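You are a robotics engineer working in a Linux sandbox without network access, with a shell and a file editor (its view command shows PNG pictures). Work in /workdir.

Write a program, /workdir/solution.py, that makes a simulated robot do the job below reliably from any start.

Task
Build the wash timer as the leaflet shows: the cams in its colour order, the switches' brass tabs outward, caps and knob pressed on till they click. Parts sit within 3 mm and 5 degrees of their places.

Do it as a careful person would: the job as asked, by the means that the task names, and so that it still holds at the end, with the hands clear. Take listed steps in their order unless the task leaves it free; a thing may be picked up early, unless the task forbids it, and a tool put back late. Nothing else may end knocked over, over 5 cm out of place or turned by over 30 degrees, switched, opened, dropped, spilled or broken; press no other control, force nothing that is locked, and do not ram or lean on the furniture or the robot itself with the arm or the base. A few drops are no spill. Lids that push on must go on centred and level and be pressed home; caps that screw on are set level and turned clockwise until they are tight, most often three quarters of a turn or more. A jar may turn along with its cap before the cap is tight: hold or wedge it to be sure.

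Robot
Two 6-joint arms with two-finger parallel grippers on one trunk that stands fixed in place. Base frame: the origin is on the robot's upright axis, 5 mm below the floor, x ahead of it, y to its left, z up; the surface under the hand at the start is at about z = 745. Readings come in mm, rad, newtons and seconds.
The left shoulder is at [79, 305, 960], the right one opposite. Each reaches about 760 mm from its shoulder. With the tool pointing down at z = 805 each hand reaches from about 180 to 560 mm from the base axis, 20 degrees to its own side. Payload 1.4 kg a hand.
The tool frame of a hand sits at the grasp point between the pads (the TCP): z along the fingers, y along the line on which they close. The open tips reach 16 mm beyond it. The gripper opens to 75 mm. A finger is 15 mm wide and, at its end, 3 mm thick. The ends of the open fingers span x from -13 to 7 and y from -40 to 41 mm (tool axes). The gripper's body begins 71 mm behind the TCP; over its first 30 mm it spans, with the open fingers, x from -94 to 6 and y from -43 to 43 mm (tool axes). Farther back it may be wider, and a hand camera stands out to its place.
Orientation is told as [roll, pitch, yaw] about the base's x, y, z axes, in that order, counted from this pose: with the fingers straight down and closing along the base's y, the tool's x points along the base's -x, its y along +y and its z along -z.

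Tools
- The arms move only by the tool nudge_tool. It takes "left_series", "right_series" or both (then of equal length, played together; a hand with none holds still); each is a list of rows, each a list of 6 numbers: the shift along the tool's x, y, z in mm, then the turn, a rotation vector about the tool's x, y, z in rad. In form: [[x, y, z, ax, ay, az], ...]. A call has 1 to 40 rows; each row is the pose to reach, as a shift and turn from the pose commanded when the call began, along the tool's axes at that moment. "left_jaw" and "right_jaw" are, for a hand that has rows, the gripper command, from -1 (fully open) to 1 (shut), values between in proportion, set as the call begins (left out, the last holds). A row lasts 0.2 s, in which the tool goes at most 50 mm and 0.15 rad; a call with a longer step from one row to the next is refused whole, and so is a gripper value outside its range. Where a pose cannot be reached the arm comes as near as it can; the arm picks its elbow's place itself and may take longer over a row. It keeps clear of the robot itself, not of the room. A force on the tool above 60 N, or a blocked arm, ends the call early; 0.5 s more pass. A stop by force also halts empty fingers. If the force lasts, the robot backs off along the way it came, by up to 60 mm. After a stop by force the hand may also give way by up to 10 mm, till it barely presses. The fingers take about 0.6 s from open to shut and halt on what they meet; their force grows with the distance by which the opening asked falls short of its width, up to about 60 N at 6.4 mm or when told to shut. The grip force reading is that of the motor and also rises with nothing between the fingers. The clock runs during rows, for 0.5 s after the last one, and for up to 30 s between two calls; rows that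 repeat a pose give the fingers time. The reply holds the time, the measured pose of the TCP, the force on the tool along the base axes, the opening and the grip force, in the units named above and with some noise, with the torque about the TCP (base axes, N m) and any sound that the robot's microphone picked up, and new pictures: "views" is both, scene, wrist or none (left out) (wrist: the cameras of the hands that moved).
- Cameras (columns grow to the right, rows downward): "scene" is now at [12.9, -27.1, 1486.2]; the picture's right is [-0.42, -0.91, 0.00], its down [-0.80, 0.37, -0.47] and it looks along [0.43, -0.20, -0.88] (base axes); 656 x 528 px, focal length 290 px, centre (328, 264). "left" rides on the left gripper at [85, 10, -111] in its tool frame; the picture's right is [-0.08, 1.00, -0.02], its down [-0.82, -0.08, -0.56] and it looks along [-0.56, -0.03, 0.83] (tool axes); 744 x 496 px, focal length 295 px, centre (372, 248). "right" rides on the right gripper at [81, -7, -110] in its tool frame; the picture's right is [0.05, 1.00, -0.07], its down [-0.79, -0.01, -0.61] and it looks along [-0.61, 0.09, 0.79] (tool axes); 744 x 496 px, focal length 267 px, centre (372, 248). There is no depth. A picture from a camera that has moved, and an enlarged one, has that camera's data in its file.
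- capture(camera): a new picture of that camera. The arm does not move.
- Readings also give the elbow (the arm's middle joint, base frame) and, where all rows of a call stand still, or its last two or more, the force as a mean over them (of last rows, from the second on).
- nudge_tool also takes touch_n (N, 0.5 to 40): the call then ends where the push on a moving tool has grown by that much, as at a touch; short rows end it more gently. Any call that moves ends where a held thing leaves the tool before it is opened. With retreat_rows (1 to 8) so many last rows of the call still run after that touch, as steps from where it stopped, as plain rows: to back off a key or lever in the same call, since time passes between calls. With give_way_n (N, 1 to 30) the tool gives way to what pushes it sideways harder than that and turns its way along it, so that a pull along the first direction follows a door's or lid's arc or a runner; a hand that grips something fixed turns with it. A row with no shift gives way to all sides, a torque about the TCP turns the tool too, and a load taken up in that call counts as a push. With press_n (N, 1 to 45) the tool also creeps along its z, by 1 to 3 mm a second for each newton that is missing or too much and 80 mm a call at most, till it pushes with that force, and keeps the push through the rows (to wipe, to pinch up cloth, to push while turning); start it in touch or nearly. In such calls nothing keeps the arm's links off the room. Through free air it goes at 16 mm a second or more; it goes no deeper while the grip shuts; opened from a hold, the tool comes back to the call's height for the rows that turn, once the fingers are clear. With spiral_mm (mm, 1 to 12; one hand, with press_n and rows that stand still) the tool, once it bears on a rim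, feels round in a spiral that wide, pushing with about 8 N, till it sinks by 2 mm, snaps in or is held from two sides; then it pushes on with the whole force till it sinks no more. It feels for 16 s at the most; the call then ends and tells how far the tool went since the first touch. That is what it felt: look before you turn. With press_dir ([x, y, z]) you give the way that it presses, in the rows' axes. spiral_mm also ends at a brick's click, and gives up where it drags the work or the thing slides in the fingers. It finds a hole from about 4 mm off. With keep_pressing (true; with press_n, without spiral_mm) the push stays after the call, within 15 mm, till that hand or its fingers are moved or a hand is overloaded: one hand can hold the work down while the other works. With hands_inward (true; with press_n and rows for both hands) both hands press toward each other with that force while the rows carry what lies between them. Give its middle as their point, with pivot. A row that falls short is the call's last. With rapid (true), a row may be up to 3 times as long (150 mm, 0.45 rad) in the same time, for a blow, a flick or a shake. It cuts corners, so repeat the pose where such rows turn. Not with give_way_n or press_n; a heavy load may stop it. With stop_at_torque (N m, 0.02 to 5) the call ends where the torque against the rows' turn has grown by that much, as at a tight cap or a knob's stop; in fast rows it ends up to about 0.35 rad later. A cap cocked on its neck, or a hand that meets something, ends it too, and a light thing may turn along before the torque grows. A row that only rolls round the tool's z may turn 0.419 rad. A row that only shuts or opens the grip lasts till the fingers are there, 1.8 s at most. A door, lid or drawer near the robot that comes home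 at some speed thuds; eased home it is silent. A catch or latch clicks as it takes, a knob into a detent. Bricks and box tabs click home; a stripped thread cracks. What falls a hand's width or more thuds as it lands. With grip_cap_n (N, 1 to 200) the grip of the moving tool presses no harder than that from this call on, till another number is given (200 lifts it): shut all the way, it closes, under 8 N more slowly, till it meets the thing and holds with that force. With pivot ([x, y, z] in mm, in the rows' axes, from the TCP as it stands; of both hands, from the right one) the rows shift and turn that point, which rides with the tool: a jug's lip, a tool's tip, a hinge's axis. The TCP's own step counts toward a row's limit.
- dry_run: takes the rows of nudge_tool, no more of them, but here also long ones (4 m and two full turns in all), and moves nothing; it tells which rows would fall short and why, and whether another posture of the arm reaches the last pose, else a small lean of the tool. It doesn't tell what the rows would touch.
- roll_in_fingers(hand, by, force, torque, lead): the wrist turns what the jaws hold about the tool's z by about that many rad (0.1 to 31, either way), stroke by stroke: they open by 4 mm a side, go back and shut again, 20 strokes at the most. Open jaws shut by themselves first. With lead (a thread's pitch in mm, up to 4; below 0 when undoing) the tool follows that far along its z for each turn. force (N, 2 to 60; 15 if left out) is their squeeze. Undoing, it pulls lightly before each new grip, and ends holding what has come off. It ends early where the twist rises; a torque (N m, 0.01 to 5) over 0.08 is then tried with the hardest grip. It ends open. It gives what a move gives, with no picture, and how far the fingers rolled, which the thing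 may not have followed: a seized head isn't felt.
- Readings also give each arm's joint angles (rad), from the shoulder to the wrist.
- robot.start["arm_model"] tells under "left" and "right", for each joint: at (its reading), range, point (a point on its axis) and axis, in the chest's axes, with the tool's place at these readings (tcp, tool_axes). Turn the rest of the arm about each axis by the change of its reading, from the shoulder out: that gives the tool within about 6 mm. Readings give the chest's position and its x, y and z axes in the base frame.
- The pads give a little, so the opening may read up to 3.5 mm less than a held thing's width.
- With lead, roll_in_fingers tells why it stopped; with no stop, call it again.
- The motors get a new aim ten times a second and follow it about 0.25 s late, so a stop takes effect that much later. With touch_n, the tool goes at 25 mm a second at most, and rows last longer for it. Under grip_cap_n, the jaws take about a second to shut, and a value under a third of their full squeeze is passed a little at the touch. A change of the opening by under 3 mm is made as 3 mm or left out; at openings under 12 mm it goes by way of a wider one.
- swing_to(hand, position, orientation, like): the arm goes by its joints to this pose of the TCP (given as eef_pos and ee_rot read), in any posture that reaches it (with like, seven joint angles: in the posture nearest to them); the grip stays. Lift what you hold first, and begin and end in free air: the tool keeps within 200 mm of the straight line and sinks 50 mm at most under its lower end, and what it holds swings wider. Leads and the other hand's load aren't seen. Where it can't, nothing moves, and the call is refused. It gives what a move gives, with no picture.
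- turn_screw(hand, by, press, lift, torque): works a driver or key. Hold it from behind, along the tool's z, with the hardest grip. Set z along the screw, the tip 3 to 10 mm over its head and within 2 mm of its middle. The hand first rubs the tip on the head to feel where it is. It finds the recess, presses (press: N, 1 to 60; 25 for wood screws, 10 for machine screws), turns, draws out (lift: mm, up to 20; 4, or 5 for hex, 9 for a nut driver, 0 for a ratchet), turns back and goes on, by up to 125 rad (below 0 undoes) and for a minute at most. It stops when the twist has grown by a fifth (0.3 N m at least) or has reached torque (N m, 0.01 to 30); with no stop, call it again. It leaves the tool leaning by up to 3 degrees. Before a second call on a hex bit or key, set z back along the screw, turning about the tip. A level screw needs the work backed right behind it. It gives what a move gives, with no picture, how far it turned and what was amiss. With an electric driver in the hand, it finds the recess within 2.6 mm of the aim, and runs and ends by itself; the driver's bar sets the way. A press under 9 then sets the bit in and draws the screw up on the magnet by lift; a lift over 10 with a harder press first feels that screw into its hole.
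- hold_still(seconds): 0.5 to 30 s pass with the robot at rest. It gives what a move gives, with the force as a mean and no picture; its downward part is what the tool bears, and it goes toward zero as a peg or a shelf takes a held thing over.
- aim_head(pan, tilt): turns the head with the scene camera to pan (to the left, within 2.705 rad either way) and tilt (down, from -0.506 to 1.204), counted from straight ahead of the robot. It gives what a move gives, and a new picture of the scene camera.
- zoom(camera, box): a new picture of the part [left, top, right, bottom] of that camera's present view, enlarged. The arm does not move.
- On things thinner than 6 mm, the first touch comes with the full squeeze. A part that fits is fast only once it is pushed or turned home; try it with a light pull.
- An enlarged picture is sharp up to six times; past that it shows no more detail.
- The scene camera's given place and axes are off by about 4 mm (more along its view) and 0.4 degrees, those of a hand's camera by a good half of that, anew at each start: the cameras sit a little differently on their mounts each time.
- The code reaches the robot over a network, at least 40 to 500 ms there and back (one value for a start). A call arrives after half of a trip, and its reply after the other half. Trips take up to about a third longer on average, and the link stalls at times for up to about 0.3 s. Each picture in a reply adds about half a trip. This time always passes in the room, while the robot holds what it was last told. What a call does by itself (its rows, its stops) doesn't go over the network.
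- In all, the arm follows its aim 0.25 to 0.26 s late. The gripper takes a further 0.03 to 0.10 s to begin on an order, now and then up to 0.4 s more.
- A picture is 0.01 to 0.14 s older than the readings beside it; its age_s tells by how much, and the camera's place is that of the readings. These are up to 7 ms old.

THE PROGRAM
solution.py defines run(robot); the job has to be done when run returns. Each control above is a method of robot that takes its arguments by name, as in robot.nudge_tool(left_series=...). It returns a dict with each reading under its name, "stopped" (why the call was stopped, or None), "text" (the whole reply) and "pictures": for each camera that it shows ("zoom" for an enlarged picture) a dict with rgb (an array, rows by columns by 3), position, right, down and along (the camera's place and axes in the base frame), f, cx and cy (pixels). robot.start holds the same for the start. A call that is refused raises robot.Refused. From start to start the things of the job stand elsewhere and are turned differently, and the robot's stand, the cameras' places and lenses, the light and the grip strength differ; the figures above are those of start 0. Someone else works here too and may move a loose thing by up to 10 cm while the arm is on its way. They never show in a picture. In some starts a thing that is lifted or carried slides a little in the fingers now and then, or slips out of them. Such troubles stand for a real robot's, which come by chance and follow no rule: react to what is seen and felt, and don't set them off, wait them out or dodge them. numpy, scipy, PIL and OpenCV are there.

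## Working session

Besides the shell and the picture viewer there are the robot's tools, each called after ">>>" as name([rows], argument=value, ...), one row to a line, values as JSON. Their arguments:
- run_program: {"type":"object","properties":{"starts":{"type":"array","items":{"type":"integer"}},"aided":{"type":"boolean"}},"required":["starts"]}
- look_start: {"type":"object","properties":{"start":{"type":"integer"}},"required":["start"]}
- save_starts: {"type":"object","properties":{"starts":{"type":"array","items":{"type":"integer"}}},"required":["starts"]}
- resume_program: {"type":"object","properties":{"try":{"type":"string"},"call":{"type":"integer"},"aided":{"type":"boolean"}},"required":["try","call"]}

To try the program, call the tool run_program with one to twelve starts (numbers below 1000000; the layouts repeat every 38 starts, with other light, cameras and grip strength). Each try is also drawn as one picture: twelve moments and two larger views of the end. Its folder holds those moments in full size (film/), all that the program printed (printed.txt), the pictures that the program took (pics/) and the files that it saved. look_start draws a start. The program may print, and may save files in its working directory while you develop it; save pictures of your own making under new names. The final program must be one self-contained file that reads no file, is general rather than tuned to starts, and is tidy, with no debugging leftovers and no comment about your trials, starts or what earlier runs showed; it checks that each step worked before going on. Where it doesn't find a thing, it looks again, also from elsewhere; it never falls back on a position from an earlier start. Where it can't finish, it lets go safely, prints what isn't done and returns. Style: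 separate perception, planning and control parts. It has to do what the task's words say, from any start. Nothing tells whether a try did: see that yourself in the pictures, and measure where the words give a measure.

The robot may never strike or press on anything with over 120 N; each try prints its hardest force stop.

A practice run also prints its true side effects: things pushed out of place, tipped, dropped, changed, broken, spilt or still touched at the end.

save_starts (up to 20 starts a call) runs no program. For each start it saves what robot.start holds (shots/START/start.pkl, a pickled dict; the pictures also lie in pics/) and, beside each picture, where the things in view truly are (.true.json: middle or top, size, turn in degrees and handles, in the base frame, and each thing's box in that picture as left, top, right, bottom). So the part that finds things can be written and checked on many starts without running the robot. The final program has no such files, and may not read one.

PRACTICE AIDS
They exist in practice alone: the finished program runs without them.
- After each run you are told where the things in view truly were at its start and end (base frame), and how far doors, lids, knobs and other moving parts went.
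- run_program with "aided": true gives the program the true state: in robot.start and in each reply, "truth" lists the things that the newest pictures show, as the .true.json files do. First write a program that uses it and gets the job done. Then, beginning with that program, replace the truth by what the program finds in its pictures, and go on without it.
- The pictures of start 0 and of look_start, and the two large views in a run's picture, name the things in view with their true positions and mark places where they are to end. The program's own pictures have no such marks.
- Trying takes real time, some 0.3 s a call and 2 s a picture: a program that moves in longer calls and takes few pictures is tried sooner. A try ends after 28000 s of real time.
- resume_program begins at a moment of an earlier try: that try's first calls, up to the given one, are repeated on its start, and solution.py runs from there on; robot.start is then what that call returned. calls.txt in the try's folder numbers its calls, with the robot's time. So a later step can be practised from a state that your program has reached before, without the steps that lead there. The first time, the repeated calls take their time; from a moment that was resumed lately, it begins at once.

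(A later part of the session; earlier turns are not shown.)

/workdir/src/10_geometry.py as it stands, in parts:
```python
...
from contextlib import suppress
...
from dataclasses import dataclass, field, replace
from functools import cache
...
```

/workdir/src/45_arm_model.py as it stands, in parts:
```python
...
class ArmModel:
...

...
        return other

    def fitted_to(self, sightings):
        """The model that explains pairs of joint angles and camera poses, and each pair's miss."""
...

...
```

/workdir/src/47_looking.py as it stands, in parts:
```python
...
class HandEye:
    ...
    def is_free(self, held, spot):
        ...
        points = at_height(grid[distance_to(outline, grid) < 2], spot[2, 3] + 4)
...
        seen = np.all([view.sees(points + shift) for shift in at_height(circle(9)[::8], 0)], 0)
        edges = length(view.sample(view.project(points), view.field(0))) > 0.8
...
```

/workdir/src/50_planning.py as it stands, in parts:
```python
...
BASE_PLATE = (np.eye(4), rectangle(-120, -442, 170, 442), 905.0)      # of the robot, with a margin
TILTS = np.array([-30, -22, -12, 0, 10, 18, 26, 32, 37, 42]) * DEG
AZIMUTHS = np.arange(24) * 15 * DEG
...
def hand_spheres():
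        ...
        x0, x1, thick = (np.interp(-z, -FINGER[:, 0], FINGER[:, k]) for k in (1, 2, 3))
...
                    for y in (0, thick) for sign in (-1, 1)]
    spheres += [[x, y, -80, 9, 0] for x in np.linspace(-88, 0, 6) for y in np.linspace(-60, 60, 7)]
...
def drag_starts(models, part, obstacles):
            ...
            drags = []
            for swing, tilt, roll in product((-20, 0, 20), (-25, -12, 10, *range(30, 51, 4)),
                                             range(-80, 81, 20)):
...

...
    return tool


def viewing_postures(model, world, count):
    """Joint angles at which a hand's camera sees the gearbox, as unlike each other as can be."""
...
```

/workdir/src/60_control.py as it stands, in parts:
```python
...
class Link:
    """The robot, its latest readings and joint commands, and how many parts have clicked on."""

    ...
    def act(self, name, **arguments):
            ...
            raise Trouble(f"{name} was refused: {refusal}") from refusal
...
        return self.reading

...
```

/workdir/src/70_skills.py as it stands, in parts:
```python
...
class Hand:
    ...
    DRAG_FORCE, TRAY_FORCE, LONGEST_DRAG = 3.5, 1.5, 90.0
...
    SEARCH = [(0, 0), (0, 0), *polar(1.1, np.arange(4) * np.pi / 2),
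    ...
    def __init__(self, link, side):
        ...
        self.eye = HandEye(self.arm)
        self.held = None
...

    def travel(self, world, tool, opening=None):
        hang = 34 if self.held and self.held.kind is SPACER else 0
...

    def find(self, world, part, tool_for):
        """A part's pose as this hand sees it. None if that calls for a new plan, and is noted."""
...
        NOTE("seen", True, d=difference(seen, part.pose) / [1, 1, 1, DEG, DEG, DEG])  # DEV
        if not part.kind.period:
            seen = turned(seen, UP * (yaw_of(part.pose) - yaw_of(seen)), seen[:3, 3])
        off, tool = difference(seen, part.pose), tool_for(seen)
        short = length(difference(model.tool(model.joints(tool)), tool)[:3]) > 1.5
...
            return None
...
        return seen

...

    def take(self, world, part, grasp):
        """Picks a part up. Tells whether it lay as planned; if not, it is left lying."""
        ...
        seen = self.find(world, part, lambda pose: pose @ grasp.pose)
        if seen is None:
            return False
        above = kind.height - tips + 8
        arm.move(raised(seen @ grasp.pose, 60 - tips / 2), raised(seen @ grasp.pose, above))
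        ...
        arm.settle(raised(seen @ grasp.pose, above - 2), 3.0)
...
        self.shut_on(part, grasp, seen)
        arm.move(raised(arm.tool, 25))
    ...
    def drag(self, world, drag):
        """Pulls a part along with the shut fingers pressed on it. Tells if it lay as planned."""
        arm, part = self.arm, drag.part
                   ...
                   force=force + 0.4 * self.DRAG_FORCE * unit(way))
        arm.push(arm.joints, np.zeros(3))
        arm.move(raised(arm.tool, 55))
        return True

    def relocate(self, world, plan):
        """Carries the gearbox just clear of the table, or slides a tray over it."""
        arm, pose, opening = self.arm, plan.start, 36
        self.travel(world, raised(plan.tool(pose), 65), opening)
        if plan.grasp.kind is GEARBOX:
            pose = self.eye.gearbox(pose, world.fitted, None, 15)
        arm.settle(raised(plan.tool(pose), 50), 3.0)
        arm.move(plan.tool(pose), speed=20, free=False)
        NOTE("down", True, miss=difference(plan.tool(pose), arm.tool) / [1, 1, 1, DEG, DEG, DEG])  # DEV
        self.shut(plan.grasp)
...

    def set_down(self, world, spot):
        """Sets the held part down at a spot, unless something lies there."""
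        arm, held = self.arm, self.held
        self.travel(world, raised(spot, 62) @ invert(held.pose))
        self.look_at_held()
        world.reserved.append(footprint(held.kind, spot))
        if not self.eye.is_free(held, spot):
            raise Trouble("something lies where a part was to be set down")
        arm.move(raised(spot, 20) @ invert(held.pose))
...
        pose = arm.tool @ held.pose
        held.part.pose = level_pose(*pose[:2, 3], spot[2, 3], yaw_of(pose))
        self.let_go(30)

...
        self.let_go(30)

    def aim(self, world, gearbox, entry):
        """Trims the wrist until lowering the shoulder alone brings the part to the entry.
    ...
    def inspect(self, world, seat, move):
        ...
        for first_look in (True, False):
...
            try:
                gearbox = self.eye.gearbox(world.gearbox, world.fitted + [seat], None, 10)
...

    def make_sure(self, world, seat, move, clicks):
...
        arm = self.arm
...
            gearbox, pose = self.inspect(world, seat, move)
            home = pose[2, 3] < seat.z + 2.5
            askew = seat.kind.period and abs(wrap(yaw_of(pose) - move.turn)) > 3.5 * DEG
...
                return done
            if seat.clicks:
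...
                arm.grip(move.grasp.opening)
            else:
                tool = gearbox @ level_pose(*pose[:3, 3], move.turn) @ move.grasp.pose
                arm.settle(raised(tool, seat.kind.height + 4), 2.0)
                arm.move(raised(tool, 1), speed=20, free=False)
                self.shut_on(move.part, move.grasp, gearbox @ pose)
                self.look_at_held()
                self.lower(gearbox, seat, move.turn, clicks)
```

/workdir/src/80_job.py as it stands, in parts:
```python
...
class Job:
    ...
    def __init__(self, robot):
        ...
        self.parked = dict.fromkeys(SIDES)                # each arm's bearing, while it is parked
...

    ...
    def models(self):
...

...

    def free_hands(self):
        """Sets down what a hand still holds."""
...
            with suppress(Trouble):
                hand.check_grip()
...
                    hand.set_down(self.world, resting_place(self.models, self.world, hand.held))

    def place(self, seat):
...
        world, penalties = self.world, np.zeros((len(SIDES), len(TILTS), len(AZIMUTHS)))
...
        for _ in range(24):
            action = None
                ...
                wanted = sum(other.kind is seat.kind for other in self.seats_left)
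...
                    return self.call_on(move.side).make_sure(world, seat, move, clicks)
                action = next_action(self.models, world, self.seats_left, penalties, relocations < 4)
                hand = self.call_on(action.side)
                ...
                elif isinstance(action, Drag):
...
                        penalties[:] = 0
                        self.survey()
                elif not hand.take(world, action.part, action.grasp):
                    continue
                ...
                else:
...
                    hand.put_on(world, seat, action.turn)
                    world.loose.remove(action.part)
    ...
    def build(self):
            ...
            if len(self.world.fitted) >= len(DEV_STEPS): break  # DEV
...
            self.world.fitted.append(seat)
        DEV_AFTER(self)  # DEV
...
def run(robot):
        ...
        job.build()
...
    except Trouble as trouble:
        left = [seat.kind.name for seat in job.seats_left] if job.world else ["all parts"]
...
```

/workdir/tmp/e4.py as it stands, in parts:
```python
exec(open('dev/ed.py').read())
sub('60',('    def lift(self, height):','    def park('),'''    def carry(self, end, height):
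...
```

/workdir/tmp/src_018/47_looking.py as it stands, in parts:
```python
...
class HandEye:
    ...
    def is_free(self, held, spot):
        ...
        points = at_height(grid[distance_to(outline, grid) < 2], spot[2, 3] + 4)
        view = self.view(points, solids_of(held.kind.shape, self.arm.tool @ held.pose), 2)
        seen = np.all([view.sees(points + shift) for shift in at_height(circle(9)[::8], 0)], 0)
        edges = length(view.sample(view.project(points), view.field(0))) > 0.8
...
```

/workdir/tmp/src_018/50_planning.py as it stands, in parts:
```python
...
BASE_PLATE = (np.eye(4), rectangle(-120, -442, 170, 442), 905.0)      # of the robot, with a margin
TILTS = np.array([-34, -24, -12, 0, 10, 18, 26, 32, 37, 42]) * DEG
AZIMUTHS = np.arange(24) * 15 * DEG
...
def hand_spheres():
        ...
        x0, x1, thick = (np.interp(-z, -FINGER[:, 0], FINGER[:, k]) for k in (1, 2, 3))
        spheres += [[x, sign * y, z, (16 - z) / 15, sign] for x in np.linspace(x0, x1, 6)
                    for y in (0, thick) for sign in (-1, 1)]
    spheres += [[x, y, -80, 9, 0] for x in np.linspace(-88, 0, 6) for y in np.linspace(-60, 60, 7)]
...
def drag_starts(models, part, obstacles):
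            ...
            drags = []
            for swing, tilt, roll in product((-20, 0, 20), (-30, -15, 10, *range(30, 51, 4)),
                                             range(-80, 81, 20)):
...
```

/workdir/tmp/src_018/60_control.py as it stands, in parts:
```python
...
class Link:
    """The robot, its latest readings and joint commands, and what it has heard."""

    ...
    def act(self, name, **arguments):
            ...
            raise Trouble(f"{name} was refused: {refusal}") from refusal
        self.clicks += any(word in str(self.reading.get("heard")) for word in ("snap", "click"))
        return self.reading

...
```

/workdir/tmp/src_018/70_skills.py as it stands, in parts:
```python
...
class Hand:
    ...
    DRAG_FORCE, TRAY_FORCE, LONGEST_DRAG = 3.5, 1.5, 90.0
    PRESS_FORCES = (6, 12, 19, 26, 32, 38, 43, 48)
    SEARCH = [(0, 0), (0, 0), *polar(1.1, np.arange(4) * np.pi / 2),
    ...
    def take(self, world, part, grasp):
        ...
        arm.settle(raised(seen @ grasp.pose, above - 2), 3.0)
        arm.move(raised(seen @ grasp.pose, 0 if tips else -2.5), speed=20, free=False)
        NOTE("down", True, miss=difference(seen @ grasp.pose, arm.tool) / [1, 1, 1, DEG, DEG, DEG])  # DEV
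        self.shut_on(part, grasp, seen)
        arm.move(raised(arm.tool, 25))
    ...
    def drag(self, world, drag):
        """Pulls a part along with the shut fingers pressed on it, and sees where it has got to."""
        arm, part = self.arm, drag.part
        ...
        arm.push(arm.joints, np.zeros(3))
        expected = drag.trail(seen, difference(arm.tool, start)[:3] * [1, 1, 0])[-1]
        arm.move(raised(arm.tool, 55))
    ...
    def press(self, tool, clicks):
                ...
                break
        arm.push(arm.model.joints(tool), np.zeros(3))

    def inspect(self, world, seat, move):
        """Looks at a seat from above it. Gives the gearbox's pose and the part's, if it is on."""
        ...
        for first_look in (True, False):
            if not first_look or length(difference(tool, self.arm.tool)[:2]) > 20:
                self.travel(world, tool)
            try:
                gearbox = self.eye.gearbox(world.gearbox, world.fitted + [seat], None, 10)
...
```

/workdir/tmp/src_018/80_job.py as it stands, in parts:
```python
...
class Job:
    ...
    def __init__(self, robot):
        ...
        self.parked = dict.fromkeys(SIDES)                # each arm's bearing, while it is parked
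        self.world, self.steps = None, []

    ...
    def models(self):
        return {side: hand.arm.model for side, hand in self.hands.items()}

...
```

```bash
cd /workdir && cat > tmp/e.py <<'E'
exec(open('dev/ed.py').read())
sub('10','from dataclasses import','from copy import copy\nfrom dataclasses import')
sub('45','''    def fitted_to(self''','''    def displaced(self, shift):
        other = copy(self)
        other.foot = shifted(self.foot, shift)
        other.from_foot = invert(other.foot)
        return other

    def fitted_to(self''')
sub('47','''        view = self.view(points, solids_of(held.kind.shape, self.arm.tool @ held.pose), 2)
''','''        view = self.view(points, [hull_planes(surroundings(held.kind, self.arm.tool @ held.pose, 0))], 2)
''')
sub('50','np.array([-34, -24,','np.array([-30, -22,','(-30, -15, 10, *range','(-25, -12, 10, *range',
'''        spheres += [[x, sign * y, z, (16 - z) / 15, sign] for x in np.linspace(x0, x1, 6)
''','''        x0 -= np.interp(-z, [-16, 3], [2, 15])    # the backs of the fingers need more room
        spheres += [[x, sign * y, z, (16 - z) / 15, sign] for x in np.linspace(x0, x1, 7)
''',
'''def viewing_postures(''','''def pressing_pose(model, top, offset):
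    """The most upright pose in which the shut fingers bear on a point, or this far beside it."""
    options = []
    for tilt, azimuth in product((2, 7, 12, 18, 25, 32, -6, -14), AZIMUTHS):
        rotation = rot_z(azimuth) @ rot_y(np.pi - tilt * DEG)
        bearing = TIP + [np.clip(1.3 * (tilt - 2), -6.5, 6.5) + offset, 0, 0]
        tool = make_pose(rotation, top - rotation @ bearing)
        roll = model.joints(tool)[5]
        options.append((abs(tilt - 2) / 8 + abs(roll) / 4 + posture_cost(model, raised(tool, 20)), tool))
    cost, tool = min(options, key=lambda option: option[0])
    if cost == np.inf:
        raise Trouble("the fingers cannot get on top of the part")
    return tool


def viewing_postures(''')
sub('60','''        self.clicks += any(word in str(self.reading.get("heard")) for word in ("snap", "click"))
''','''        heard = str(self.reading.get("heard"))
        self.clicks += ("snap" in heard or "click" in heard) - ("pop" in heard)
''','''what it has heard."""''','''how many parts have clicked on."""''')
sub('70','''    PRESS_FORCES = (6, 12, 19, 26, 32, 38, 43, 48)''','''    PRESS_FORCES = (6, 12, 19, 26, 32, 38, 43, 48, 53)''',
'''        self.held = None

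    def travel''','''        self.held = None
        self.drift = np.zeros(3)                  # of a part as this hand saw it, from its known place

    def travel''',
('    def find(self','    def take('),'''    def find(self, world, part, tool_for):
        """A part's pose as this hand sees it. None if that calls for a new plan, and is noted."""
        model, seen = self.arm.model, self.eye.lying(part, 26, world.loose)
        NOTE("seen", True, d=difference(seen, part.pose) / [1, 1, 1, DEG, DEG, DEG])  # DEV
        if not part.kind.period:
            seen = turned(seen, UP * (yaw_of(part.pose) - yaw_of(seen)), seen[:3, 3])
        off, tool = difference(seen, part.pose), tool_for(seen)
        short = length(difference(model.tool(model.joints(tool)), tool)[:3]) > 1.5
        if abs(off[5]) > 8 * DEG or short and length(off[:3] - self.drift) > 3:
            part.pose, self.drift = level_pose(*part.place, yaw_of(seen)), off[:3]
            return None
        self.drift = np.zeros(3)
        return seen

    def descend(self, tool, beyond):
        """Goes down to a pose, aiming a little beyond; comes up again if something is in the way."""
        self.arm.move(raised(tool, -beyond), speed=22, free=False)
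        NOTE("down", True, miss=difference(tool, self.arm.tool) / [1, 1, 1, DEG, DEG, DEG])  # DEV
        if self.arm.tool[2, 3] > tool[2, 3] + 5:
            self.arm.move(raised(self.arm.tool, 30), free=False)
            raise Trouble("something is in the way of the fingers")

''',
'''        arm.move(raised(seen @ grasp.pose, 0 if tips else -2.5), speed=20, free=False)
        NOTE("down", True, miss=difference(seen @ grasp.pose, arm.tool) / [1, 1, 1, DEG, DEG, DEG])  # DEV
''','''        self.descend(seen @ grasp.pose, 0.5 if tips else 2.5)
''',
'''pressed on it, and sees where it has got to."""''','''pressed on it. Tells if it lay as planned."""''',
'''        if seen is None:
            return
''','''        if seen is None:
            return False
''',
('        expected = drag.trail','    def relocate'),'''        arm.move(raised(arm.tool, 55))
        return True

''',
('    def set_down(','    def aim('),'''    def set_down(self, world, spot):
        """Sets the held part down at a spot, unless something lies there."""
        arm, held = self.arm, self.held
        self.travel(world, raised(spot, 62) @ invert(held.pose))
        self.look_at_held()
        world.reserved.append(footprint(held.kind, spot))
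        if not self.eye.is_free(held, spot):
            raise Trouble("something lies where a part was to be set down")
        arm.move(raised(spot, 20) @ invert(held.pose))
        self.descend(spot @ invert(held.pose), 7)
        world.reserved.pop()
        pose = arm.tool @ held.pose
        held.part.pose = level_pose(*pose[:2, 3], spot[2, 3], yaw_of(pose))
        self.let_go(30)

    def put_back(self, world):
        """Lowers the held part where it was taken until it rests on something, and lets go."""
        tool = self.held.part.pose @ self.held.grasp.pose
        self.travel(world, raised(tool, 40))
        self.arm.move(raised(tool, -5), speed=20, free=False)
        self.let_go(30)

''',
'''        arm.push(arm.model.joints(tool), np.zeros(3))

    def inspect''','''        arm.push(arm.joints, np.zeros(3))

    def press_on_top(self, world, top, offset, clicks):
        """Presses on a point with the ends of the shut fingers."""
        arm, tool = self.arm, pressing_pose(self.arm.model, top, offset)
        self.travel(world, raised(tool, 20), 0)
        arm.settle(raised(tool, 4), 1.2)
        arm.move(raised(tool, -4), speed=20, free=False)
        NOTE("ontop", True, miss=difference(tool, arm.tool) / [1, 1, 1, DEG, DEG, DEG], lean=180 - lean_of(tool) / DEG)  # DEV
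        self.press(raised(arm.tool, -1), clicks)
        arm.move(raised(arm.tool, 30), free=False)

    def inspect''',
('    def make_sure(',''),'''    def make_sure(self, world, seat, move, clicks):
        """Tells whether a part is home, square and, if it should, has clicked, after setting it right."""
        arm = self.arm
        for offset in (0, 2.5, -2.5, 5, None):
            gearbox, pose = self.inspect(world, seat, move)
            home = pose[2, 3] < seat.z + 2.5
            askew = seat.kind.period and abs(wrap(yaw_of(pose) - move.turn)) > 3.5 * DEG
            done = arm.link.clicks > clicks if seat.clicks else home and not askew
            if done or offset is None:
                return done
            if seat.clicks:
                top = apply(gearbox @ seat.pose, [0, 0, seat.kind.height + 1])
                self.press_on_top(world, top, offset, clicks)
                arm.grip(move.grasp.opening)
            else:
                tool = gearbox @ level_pose(*pose[:3, 3], move.turn) @ move.grasp.pose
                arm.settle(raised(tool, seat.kind.height + 4), 2.0)
                arm.move(raised(tool, 1), speed=20, free=False)
                self.shut_on(move.part, move.grasp, gearbox @ pose)
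                self.look_at_held()
                self.lower(gearbox, seat, move.turn, clicks)
''',
'''            if not first_look or length(difference(tool, self.arm.tool)[:2]) > 20:
                self.travel(world, tool)
''','''            off = difference(tool, self.arm.tool)
            if not first_look or length(off[:2]) > 20 or length(off[3:]) > 0.2:
                self.travel(world, tool, move.grasp.opening)
''')
sub('80','''        return {side: hand.arm.model for side, hand in self.hands.items()}''','''        return {side: hand.arm.model.displaced(-hand.drift) for side, hand in self.hands.items()}''',
'''        self.world, self.steps = None, []''','''        self.world, self.steps, self.flaws = None, [], []''',
('    def free_hands','    def place('),'''    def free_hands(self):
        """Sets down what a hand still holds."""
        for hand, last_try in product(self.hands.values(), [False] * 4 + [True] * 2):
            with suppress(Trouble):
                hand.check_grip()
                if hand.held and last_try:
                    hand.put_back(self.world)
                elif hand.held:
                    hand.set_down(self.world, resting_place(self.models, self.world, hand.held))

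''',
'''        fitting, clicks, troubles, relocations = None, self.link.clicks, 0, 0
''','''        checks, clicks, troubles, relocations = [], self.link.clicks, 0, 0
''',
'''                if fitting and sum(part.kind is seat.kind for part in world.loose) < wanted:
                    move, fitting = fitting, None
                    return self.call_on(move.side).make_sure(world, seat, move, clicks)
''','''                if checks and sum(part.kind is seat.kind for part in world.loose) < wanted:
                    move = checks.pop()
                    return self.call_on(move.side).make_sure(world, seat, move, clicks)
''',
'''        """Gets a part onto a seat, in as many moves as that takes."""''','''        """Gets a part onto a seat, in as many moves as that takes. Tells whether it went home."""''',
'''                    hand.drag(world, action)
                    penalties[:] = 0
''','''                    if hand.drag(world, action):
                        penalties[:] = 0
                        self.survey()
''',
'''                    fitting = action
''','''                    checks = [action] * 3
''',
'''            self.place(seat)
''','''            if not self.place(seat):
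                self.flaws.append(f"a {seat.kind.name} is on its seat but would not go home")
''',
'''        print("The wash timer is built.")
''','''        print(f"All parts are on, but {'; '.join(job.flaws)}." if job.flaws else "The timer is built.")
''')
E
python3 tmp/e.py; grep -n "def lean_of" -A3 src/10_geometry.py; cat tmp/x0.py - > tmp/x1.py <<'E'
def experiment(job):
    setup(job,0)
    push=arm.push
    def push2(j,f):
        push(j,f)
        if f[2]<-18: tru('p')
    arm.push=push2
    NOTE('done',True,ok=hand.make_sure(w,seat,move,0))
E
python3 dev/res.py 018:1 778 tmp/x1.py
```

```text
104:def lean_of(pose):
105-    return np.arccos(np.clip(pose[2, 2], -1, 1))
106-
107-
2534 solution.py
```

>>> resume_program(try="018_start1", call=778, aided=true)

```text
start 1: the program ran to its end; ended at 1207 s after 34 calls; force stops 0; side effects: none; picture: runs/023_start1/film.png
truly, at the start (base frame, mm): timer gearbox middle [401.0, -236.0, 808.0], turned -12.0 degrees; ratchet wheel middle [439.0, -83.0, 754.0], turned -43.0 degrees; red cam middle [445.0, -4.0, 754.0], turned 62.0 degrees; switch block middle [189.0, -617.0, 750.0], turned -22.0 degrees; white cam middle [361.0, -70.0, 754.0], turned -151.0 degrees; switch block middle [305.0, -602.0, 754.0], turned -42.0 degrees; blue cam middle [290.0, 9.0, 750.0], turned 15.0 degrees; switch block middle [309.0, -504.0, 754.0], turned -74.0 degrees; yellow cam middle [567.0, -19.0, 754.0], turned -115.0 degrees; switch block middle [362.0, -545.0, 754.0], turned 33.0 degrees; green cam middle [451.0, 175.0, 750.0], turned -74.0 degrees; switch block middle [204.0, -488.0, 750.0], turned 147.0 degrees; orange cam middle [507.0, 17.0, 754.0], turned 131.0 degrees; switch block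 middle [376.0, -610.0, 754.0], turned -56.0 degrees; pillar middle [439.0, -485.0, 779.0], turned 171.0 degrees; pillar middle [358.0, -478.0, 779.0], turned -83.0 degrees
truly, at the end (base frame, mm): timer gearbox middle [401.0, -236.0, 808.0], turned -12.0 degrees; switch block middle [449.0, -246.0, 828.0], turned -12.0 degrees; green cam middle [400.0, -235.0, 828.0], turned -13.0 degrees; switch block middle [449.0, -246.0, 836.0], turned -12.0 degrees; orange cam middle [400.0, -235.0, 836.0], turned -13.0 degrees; pillar middle [315.0, -216.0, 813.0], turned -126.0 degrees; bridge plate middle [400.0, -235.0, 846.0], turned 168.0 degrees; programme dial middle [544.0, 156.0, 750.0], turned -1.0 degrees; retaining cap middle [416.0, -544.0, 757.0], turned 151.0 degrees; retaining cap middle [486.0, -254.0, 857.0], turned 99.0 degrees; timer knob middle [385.0, -672.0, 759.0], turned 29.0 degrees; timer leaflet middle [712.0, -384.0, 879.0], turned -95.0 degrees; cam tray middle [476.0, 4.0, 753.0], turned -98.0 degrees; switch tray middle [386.0, -575.0, 756.0], turned -101.0 degrees
calls [34, 15] wall 238 cpu 2 sim 1205.9
```

```bash
cd /workdir; grep -v "pic " runs/023_start1/notes.txt | sed "s/{'name': 'bridge[^}]*}//" | cut -c1-200
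```

```text
7 seated kind=cap score=0.96 at=[0.22 0.21 0.23 -0.07 -0.11 0.82]
8 before T=[, {'name': 'retaining cap', 'centre': [486.0, -254.0, 858.0], 'yaw': 99.0, 'tilt': 0, 'foot_top_z': [851.0, 865.0]}]
10 seated kind=cap score=0.97 at=[0.22 0.23 0.26 -0.06 -0.12 0.98]
14 ontop miss=[1.38 -1.03 1.34 0.10 -0.31 -0.12] lean=2.00
15 press f=6 at=[0.43 1.05 -0.14 0.03 -0.05 0.14] F=[1.50 0.40 10.7]
16 press f=12 at=[0.09 0.08 -1.37 -0.01 0.11 0.02] F=[1.40 0.20 15.0]
18 p T=[, {'name': 'retaining cap', 'centre': [486.0, -254.0, 858.0], 'yaw': 99.0, 'tilt': 3, 'foot_top_z': [851.0, 866.0]}]
18 press f=19 at=[0.23 0.33 -3.70 0.11 0.01 0.01] F=[2.30 -0.60 22.9]
20 p T=[, {'name': 'retaining cap', 'centre': [486.0, -254.0, 858.0], 'yaw': 99.0, 'tilt': 5, 'foot_top_z': [850.0, 866.0]}]
20 press f=26 at=[-1.26 0.81 -6.46 0.06 0.41 0.11] F=[-1.90 -1.20 26.5]
22 p T=[, {'name': 'retaining cap', 'centre': [486.0, -254.0, 858.0], 'yaw': 99.0, 'tilt': 6, 'foot_top_z': [849.0, 866.0]}]
22 press f=32 at=[-1.91 0.03 -12.4 0.04 1.09 -0.01] F=[-5.00 -0.30 29.6]
24 p T=[, {'name': 'retaining cap', 'centre': [486.0, -254.0, 858.0], 'yaw': 99.0, 'tilt': 6, 'foot_top_z': [849.0, 866.0]}]
24 press f=38 at=[-1.67 0.73 -13.3 0.04 1.09 0.09] F=[-2.80 -0.50 35.2]
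26 p T=[, {'name': 'retaining cap', 'centre': [486.0, -254.0, 857.0], 'yaw': 99.0, 'tilt': 6, 'foot_top_z': [849.0, 866.0]}]
26 press f=43 at=[-1.12 0.73 -14.1 0.04 1.09 0.08] F=[3.80 0.70 40.7]
27 TEXT heard: snap
28 p T=[, {'name': 'retaining cap', 'centre': [486.0, -254.0, 857.0], 'yaw': 99.0, 'tilt': 3, 'foot_top_z': [849.0, 865.0]}]
28 press f=48 at=[-0.97 -0.26 -16.2 -0.03 1.20 -0.04] F=[3.20 0.40 45.2]
34 seated kind=cap score=0.97 at=[0.17 0.08 -0.75 -0.09 -0.10 0.90]
34 done ok=True
```

```bash
cd /workdir && wc -l src/*.py && cat dev/build.sh && ls
```

```text
   228 src/10_geometry.py
   212 src/20_shapes.py
   225 src/30_vision.py
   240 src/40_finding.py
    58 src/45_arm_model.py
   142 src/47_looking.py
   670 src/50_planning.py
   213 src/60_control.py
   326 src/70_skills.py
   182 src/80_job.py
  2496 total
#!/bin/bash
# dev/build.sh [final] | dev/build.sh 'python lines appended'
cd /workdir
if [ "$1" = final ]; then cat src/*.py | grep -v '# DEV$' > solution.py
else (cat src/*.py; echo "DEV_STEPS=range(20);DEV_BEFORE=DEV_AFTER=lambda job:None"; echo -e "$1"; cat dev/hook.py) > solution.py; fi
python3 -c "import solution" && wc -l solution.py
dev
pics
runs
shots
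solution.py
src
start0
tmp
```

```bash
cd /workdir && dev/build.sh && export OMP_NUM_THREADS=1; (python3 dev/t4.py $(seq 0 19) > tmp/t4a.txt 2>&1 &) ; (python3 dev/t4.py $(seq 200 219) > tmp/t4b.txt 2>&1 &) ; cat src/80_job.py
```

```text
2534 solution.py


# ==================================================================================================
# THE JOB
# ==================================================================================================

class Job:
    OUTLOOKS = [(1.6, 0.0), (2.1, -0.3), (2.1, 0.3)]      # bearing of the parked arms, head's turn

    def __init__(self, robot):
        self.link = Link(robot)
        self.head = HeadEye(self.link)
        self.hands = {side: Hand(self.link, side) for side in SIDES}
        self.parked = dict.fromkeys(SIDES)                # each arm's bearing, while it is parked
        self.world, self.steps, self.flaws = None, [], []

    @property
    def models(self):
        return {side: hand.arm.model.displaced(-hand.drift) for side, hand in self.hands.items()}

    @property
    def seats_left(self):
        return self.steps[len(self.world.fitted):]

    def park(self, sides=SIDES, bearing=OUTLOOKS[0][0]):
        table = self.world.table if self.world else TABLE_GUESS + 40
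        for side in sides:
            if self.parked[side] != bearing:
                self.hands[side].arm.park(table + TRAVEL_HEIGHT, bearing)
                self.parked[side] = bearing

    def call_on(self, side):
        """The hand that is to work next, with the other one out of its way."""
        self.park([other for other in SIDES if other != side and not self.parked[other]])
        self.parked[side] = None
        return self.hands[side]

    def read_table(self, view, gearbox):
        """Sets the world up from the first view that shows the gearbox and the leaflet."""
        leaflet = find_leaflet(view, gearbox[2, 3])
        colours = read_leaflet(view, leaflet.pose)
        NOTE("leaflet", True, score=leaflet.score, colours=colours)  # DEV
        if leaflet.score > 0.5 and colours:
            self.steps = assembly_steps(colours)
            self.steps = [seat for k, seat in enumerate(self.steps) if k in DEV_STEPS] + [seat for k, seat in enumerate(self.steps) if k not in DEV_STEPS]  # DEV
            self.world = World(levelled(gearbox), leaflet.pose)

    def survey(self):
        """Finds all things anew with the head camera; what is missing, from other outlooks."""
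        found, gearbox_seen = [], False
        for bearing, pan in self.OUTLOOKS:
            self.park(SIDES, bearing)
            self.head.turn(pan)
            view, world = self.head.view(), self.world
            if world:
                gearbox = find_gearbox(view, world.table, assembly_shape(world.fitted), [world.gearbox])
            else:
                gearbox = find_gearbox(view, TABLE_GUESS, GEARBOX.shape)
            if gearbox.score > 0.55 and not world:
                self.read_table(view, gearbox.pose)
            if gearbox.score <= 0.55 or not self.world:
                continue
            gearbox_seen = True
            missing = Counter(seat.kind for seat in self.seats_left) - Counter(part.kind for part in found)
            found += self.world.take_in(view, gearbox.pose, missing, found)
            NOTE("survey", True, g=gearbox.score, n=len(found), of=len(self.seats_left), trays=np.array([[*t[:2, 3], yaw_of(t) / DEG] for t in sorted(self.world.trays, key=lambda t: t[1, 3])]), low=sorted((round(float(part.score), 2), part.kind.name) for part in found)[:1])  # DEV
            if len(found) == len(self.seats_left):
                break
        self.head.turn(0)
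        if not gearbox_seen:
            raise Trouble("the gearbox or the leaflet is not to be seen")
        self.world.set_loose(found)

    def calibrate(self, side):
        for _ in range(4):
            try:
                agreed = self.call_on(side).calibrate(self.world)
            except Trouble:
                agreed = False
            self.park()
            if not self.head.gearbox_unmoved(self.world):
                self.survey()
            elif agreed:
                return
        raise Trouble(f"the {side} hand cannot tell where it is")

    def free_hands(self):
        """Sets down what a hand still holds."""
        for hand, last_try in product(self.hands.values(), [False] * 4 + [True] * 2):
            with suppress(Trouble):
                hand.check_grip()
                if hand.held and last_try:
                    hand.put_back(self.world)
                elif hand.held:
                    hand.set_down(self.world, resting_place(self.models, self.world, hand.held))

    def place(self, seat):
        """Gets a part onto a seat, in as many moves as that takes. Tells whether it went home."""
        world, penalties = self.world, np.zeros((len(SIDES), len(TILTS), len(AZIMUTHS)))
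        checks, clicks, troubles, relocations = [], self.link.clicks, 0, 0
        for _ in range(24):
            action = None
            try:
                wanted = sum(other.kind is seat.kind for other in self.seats_left)
                if checks and sum(part.kind is seat.kind for part in world.loose) < wanted:
                    move = checks.pop()
                    return self.call_on(move.side).make_sure(world, seat, move, clicks)
                action = next_action(self.models, world, self.seats_left, penalties, relocations < 4)
                hand = self.call_on(action.side)
                NOTE("move", True, kind=action.part.kind.name if hasattr(action, "part") else "SLIDE", side=action.side, cost=action.cost, **(dict(drag=action.handle) if isinstance(action, Drag) else dict(tilt=action.grasp.tilt / DEG, stop=getattr(action, "stopover", None) is not None)))  # DEV
                NOTE("world", gearbox=world.gearbox, leaflet=world.leaflet, trays=world.trays, known=world.known_table, fitted=len(world.fitted), loose=[(p.kind.name, p.pose) for p in world.loose])  # DEV
                if isinstance(action, Relocation):
                    relocations += 1
                    hand.relocate(world, action)
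                    self.survey()
                    NOTE("slid", True, miss=difference(world.gearbox, action.goal) / [1, 1, 1, DEG, DEG, DEG])  # DEV
                elif isinstance(action, Drag):
                    if hand.drag(world, action):
                        penalties[:] = 0
                        self.survey()
                elif not hand.take(world, action.part, action.grasp):
                    continue
                elif action.stopover is not None:
                    hand.set_down(world, action.stopover)
                else:
                    checks = [action] * 3
                    hand.put_on(world, seat, action.turn)
                    world.loose.remove(action.part)
            except Trouble as trouble:
                NOTE("trouble", True, what=str(trouble))  # DEV
                troubles += 1
                if troubles > 8:
                    raise
                if isinstance(action, Move):
                    penalties += action.grasp.likeness()
                self.link.sure.clear()
                self.free_hands()
                self.survey()
        raise Trouble(f"no way was found for the {seat.kind.name}")

    def put_trays_back(self, homes):
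        """Slides back a tray that was pulled near, or has come along with a part dragged in it."""
        for _ in range(5):
            self.survey()
            plans = list(slides_home(self.models, self.world, homes))
            if not plans:
                return
            plan = cheapest(plans)
            if plan.cost == np.inf:
                break
            with suppress(Trouble):
                self.call_on(plan.side).relocate(self.world, plan)
        raise Trouble("a tray is not back in its place")

    def build(self):
        self.survey()
        tray_homes = self.world.trays
        for side in SIDES:
            self.calibrate(side)
        DEV_BEFORE(self)  # DEV
        for seat in self.steps:
            if len(self.world.fitted) >= len(DEV_STEPS): break  # DEV
            if not self.place(seat):
                self.flaws.append(f"a {seat.kind.name} is on its seat but would not go home")
            self.world.fitted.append(seat)
        DEV_AFTER(self)  # DEV
        self.put_trays_back(tray_homes)


def run(robot):
    job = Job(robot)
    try:
        job.build()
        print(f"All parts are on, but {'; '.join(job.flaws)}." if job.flaws else "The timer is built.")
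    except Trouble as trouble:
        left = [seat.kind.name for seat in job.seats_left] if job.world else ["all parts"]
        print(f"Stopped: {trouble}. Not fitted: {', '.join(left) or 'nothing'}.")
    try:
        job.free_hands()
        job.park()
    except Trouble as trouble:
        print(f"The hands could not be drawn back: {trouble}.")
```

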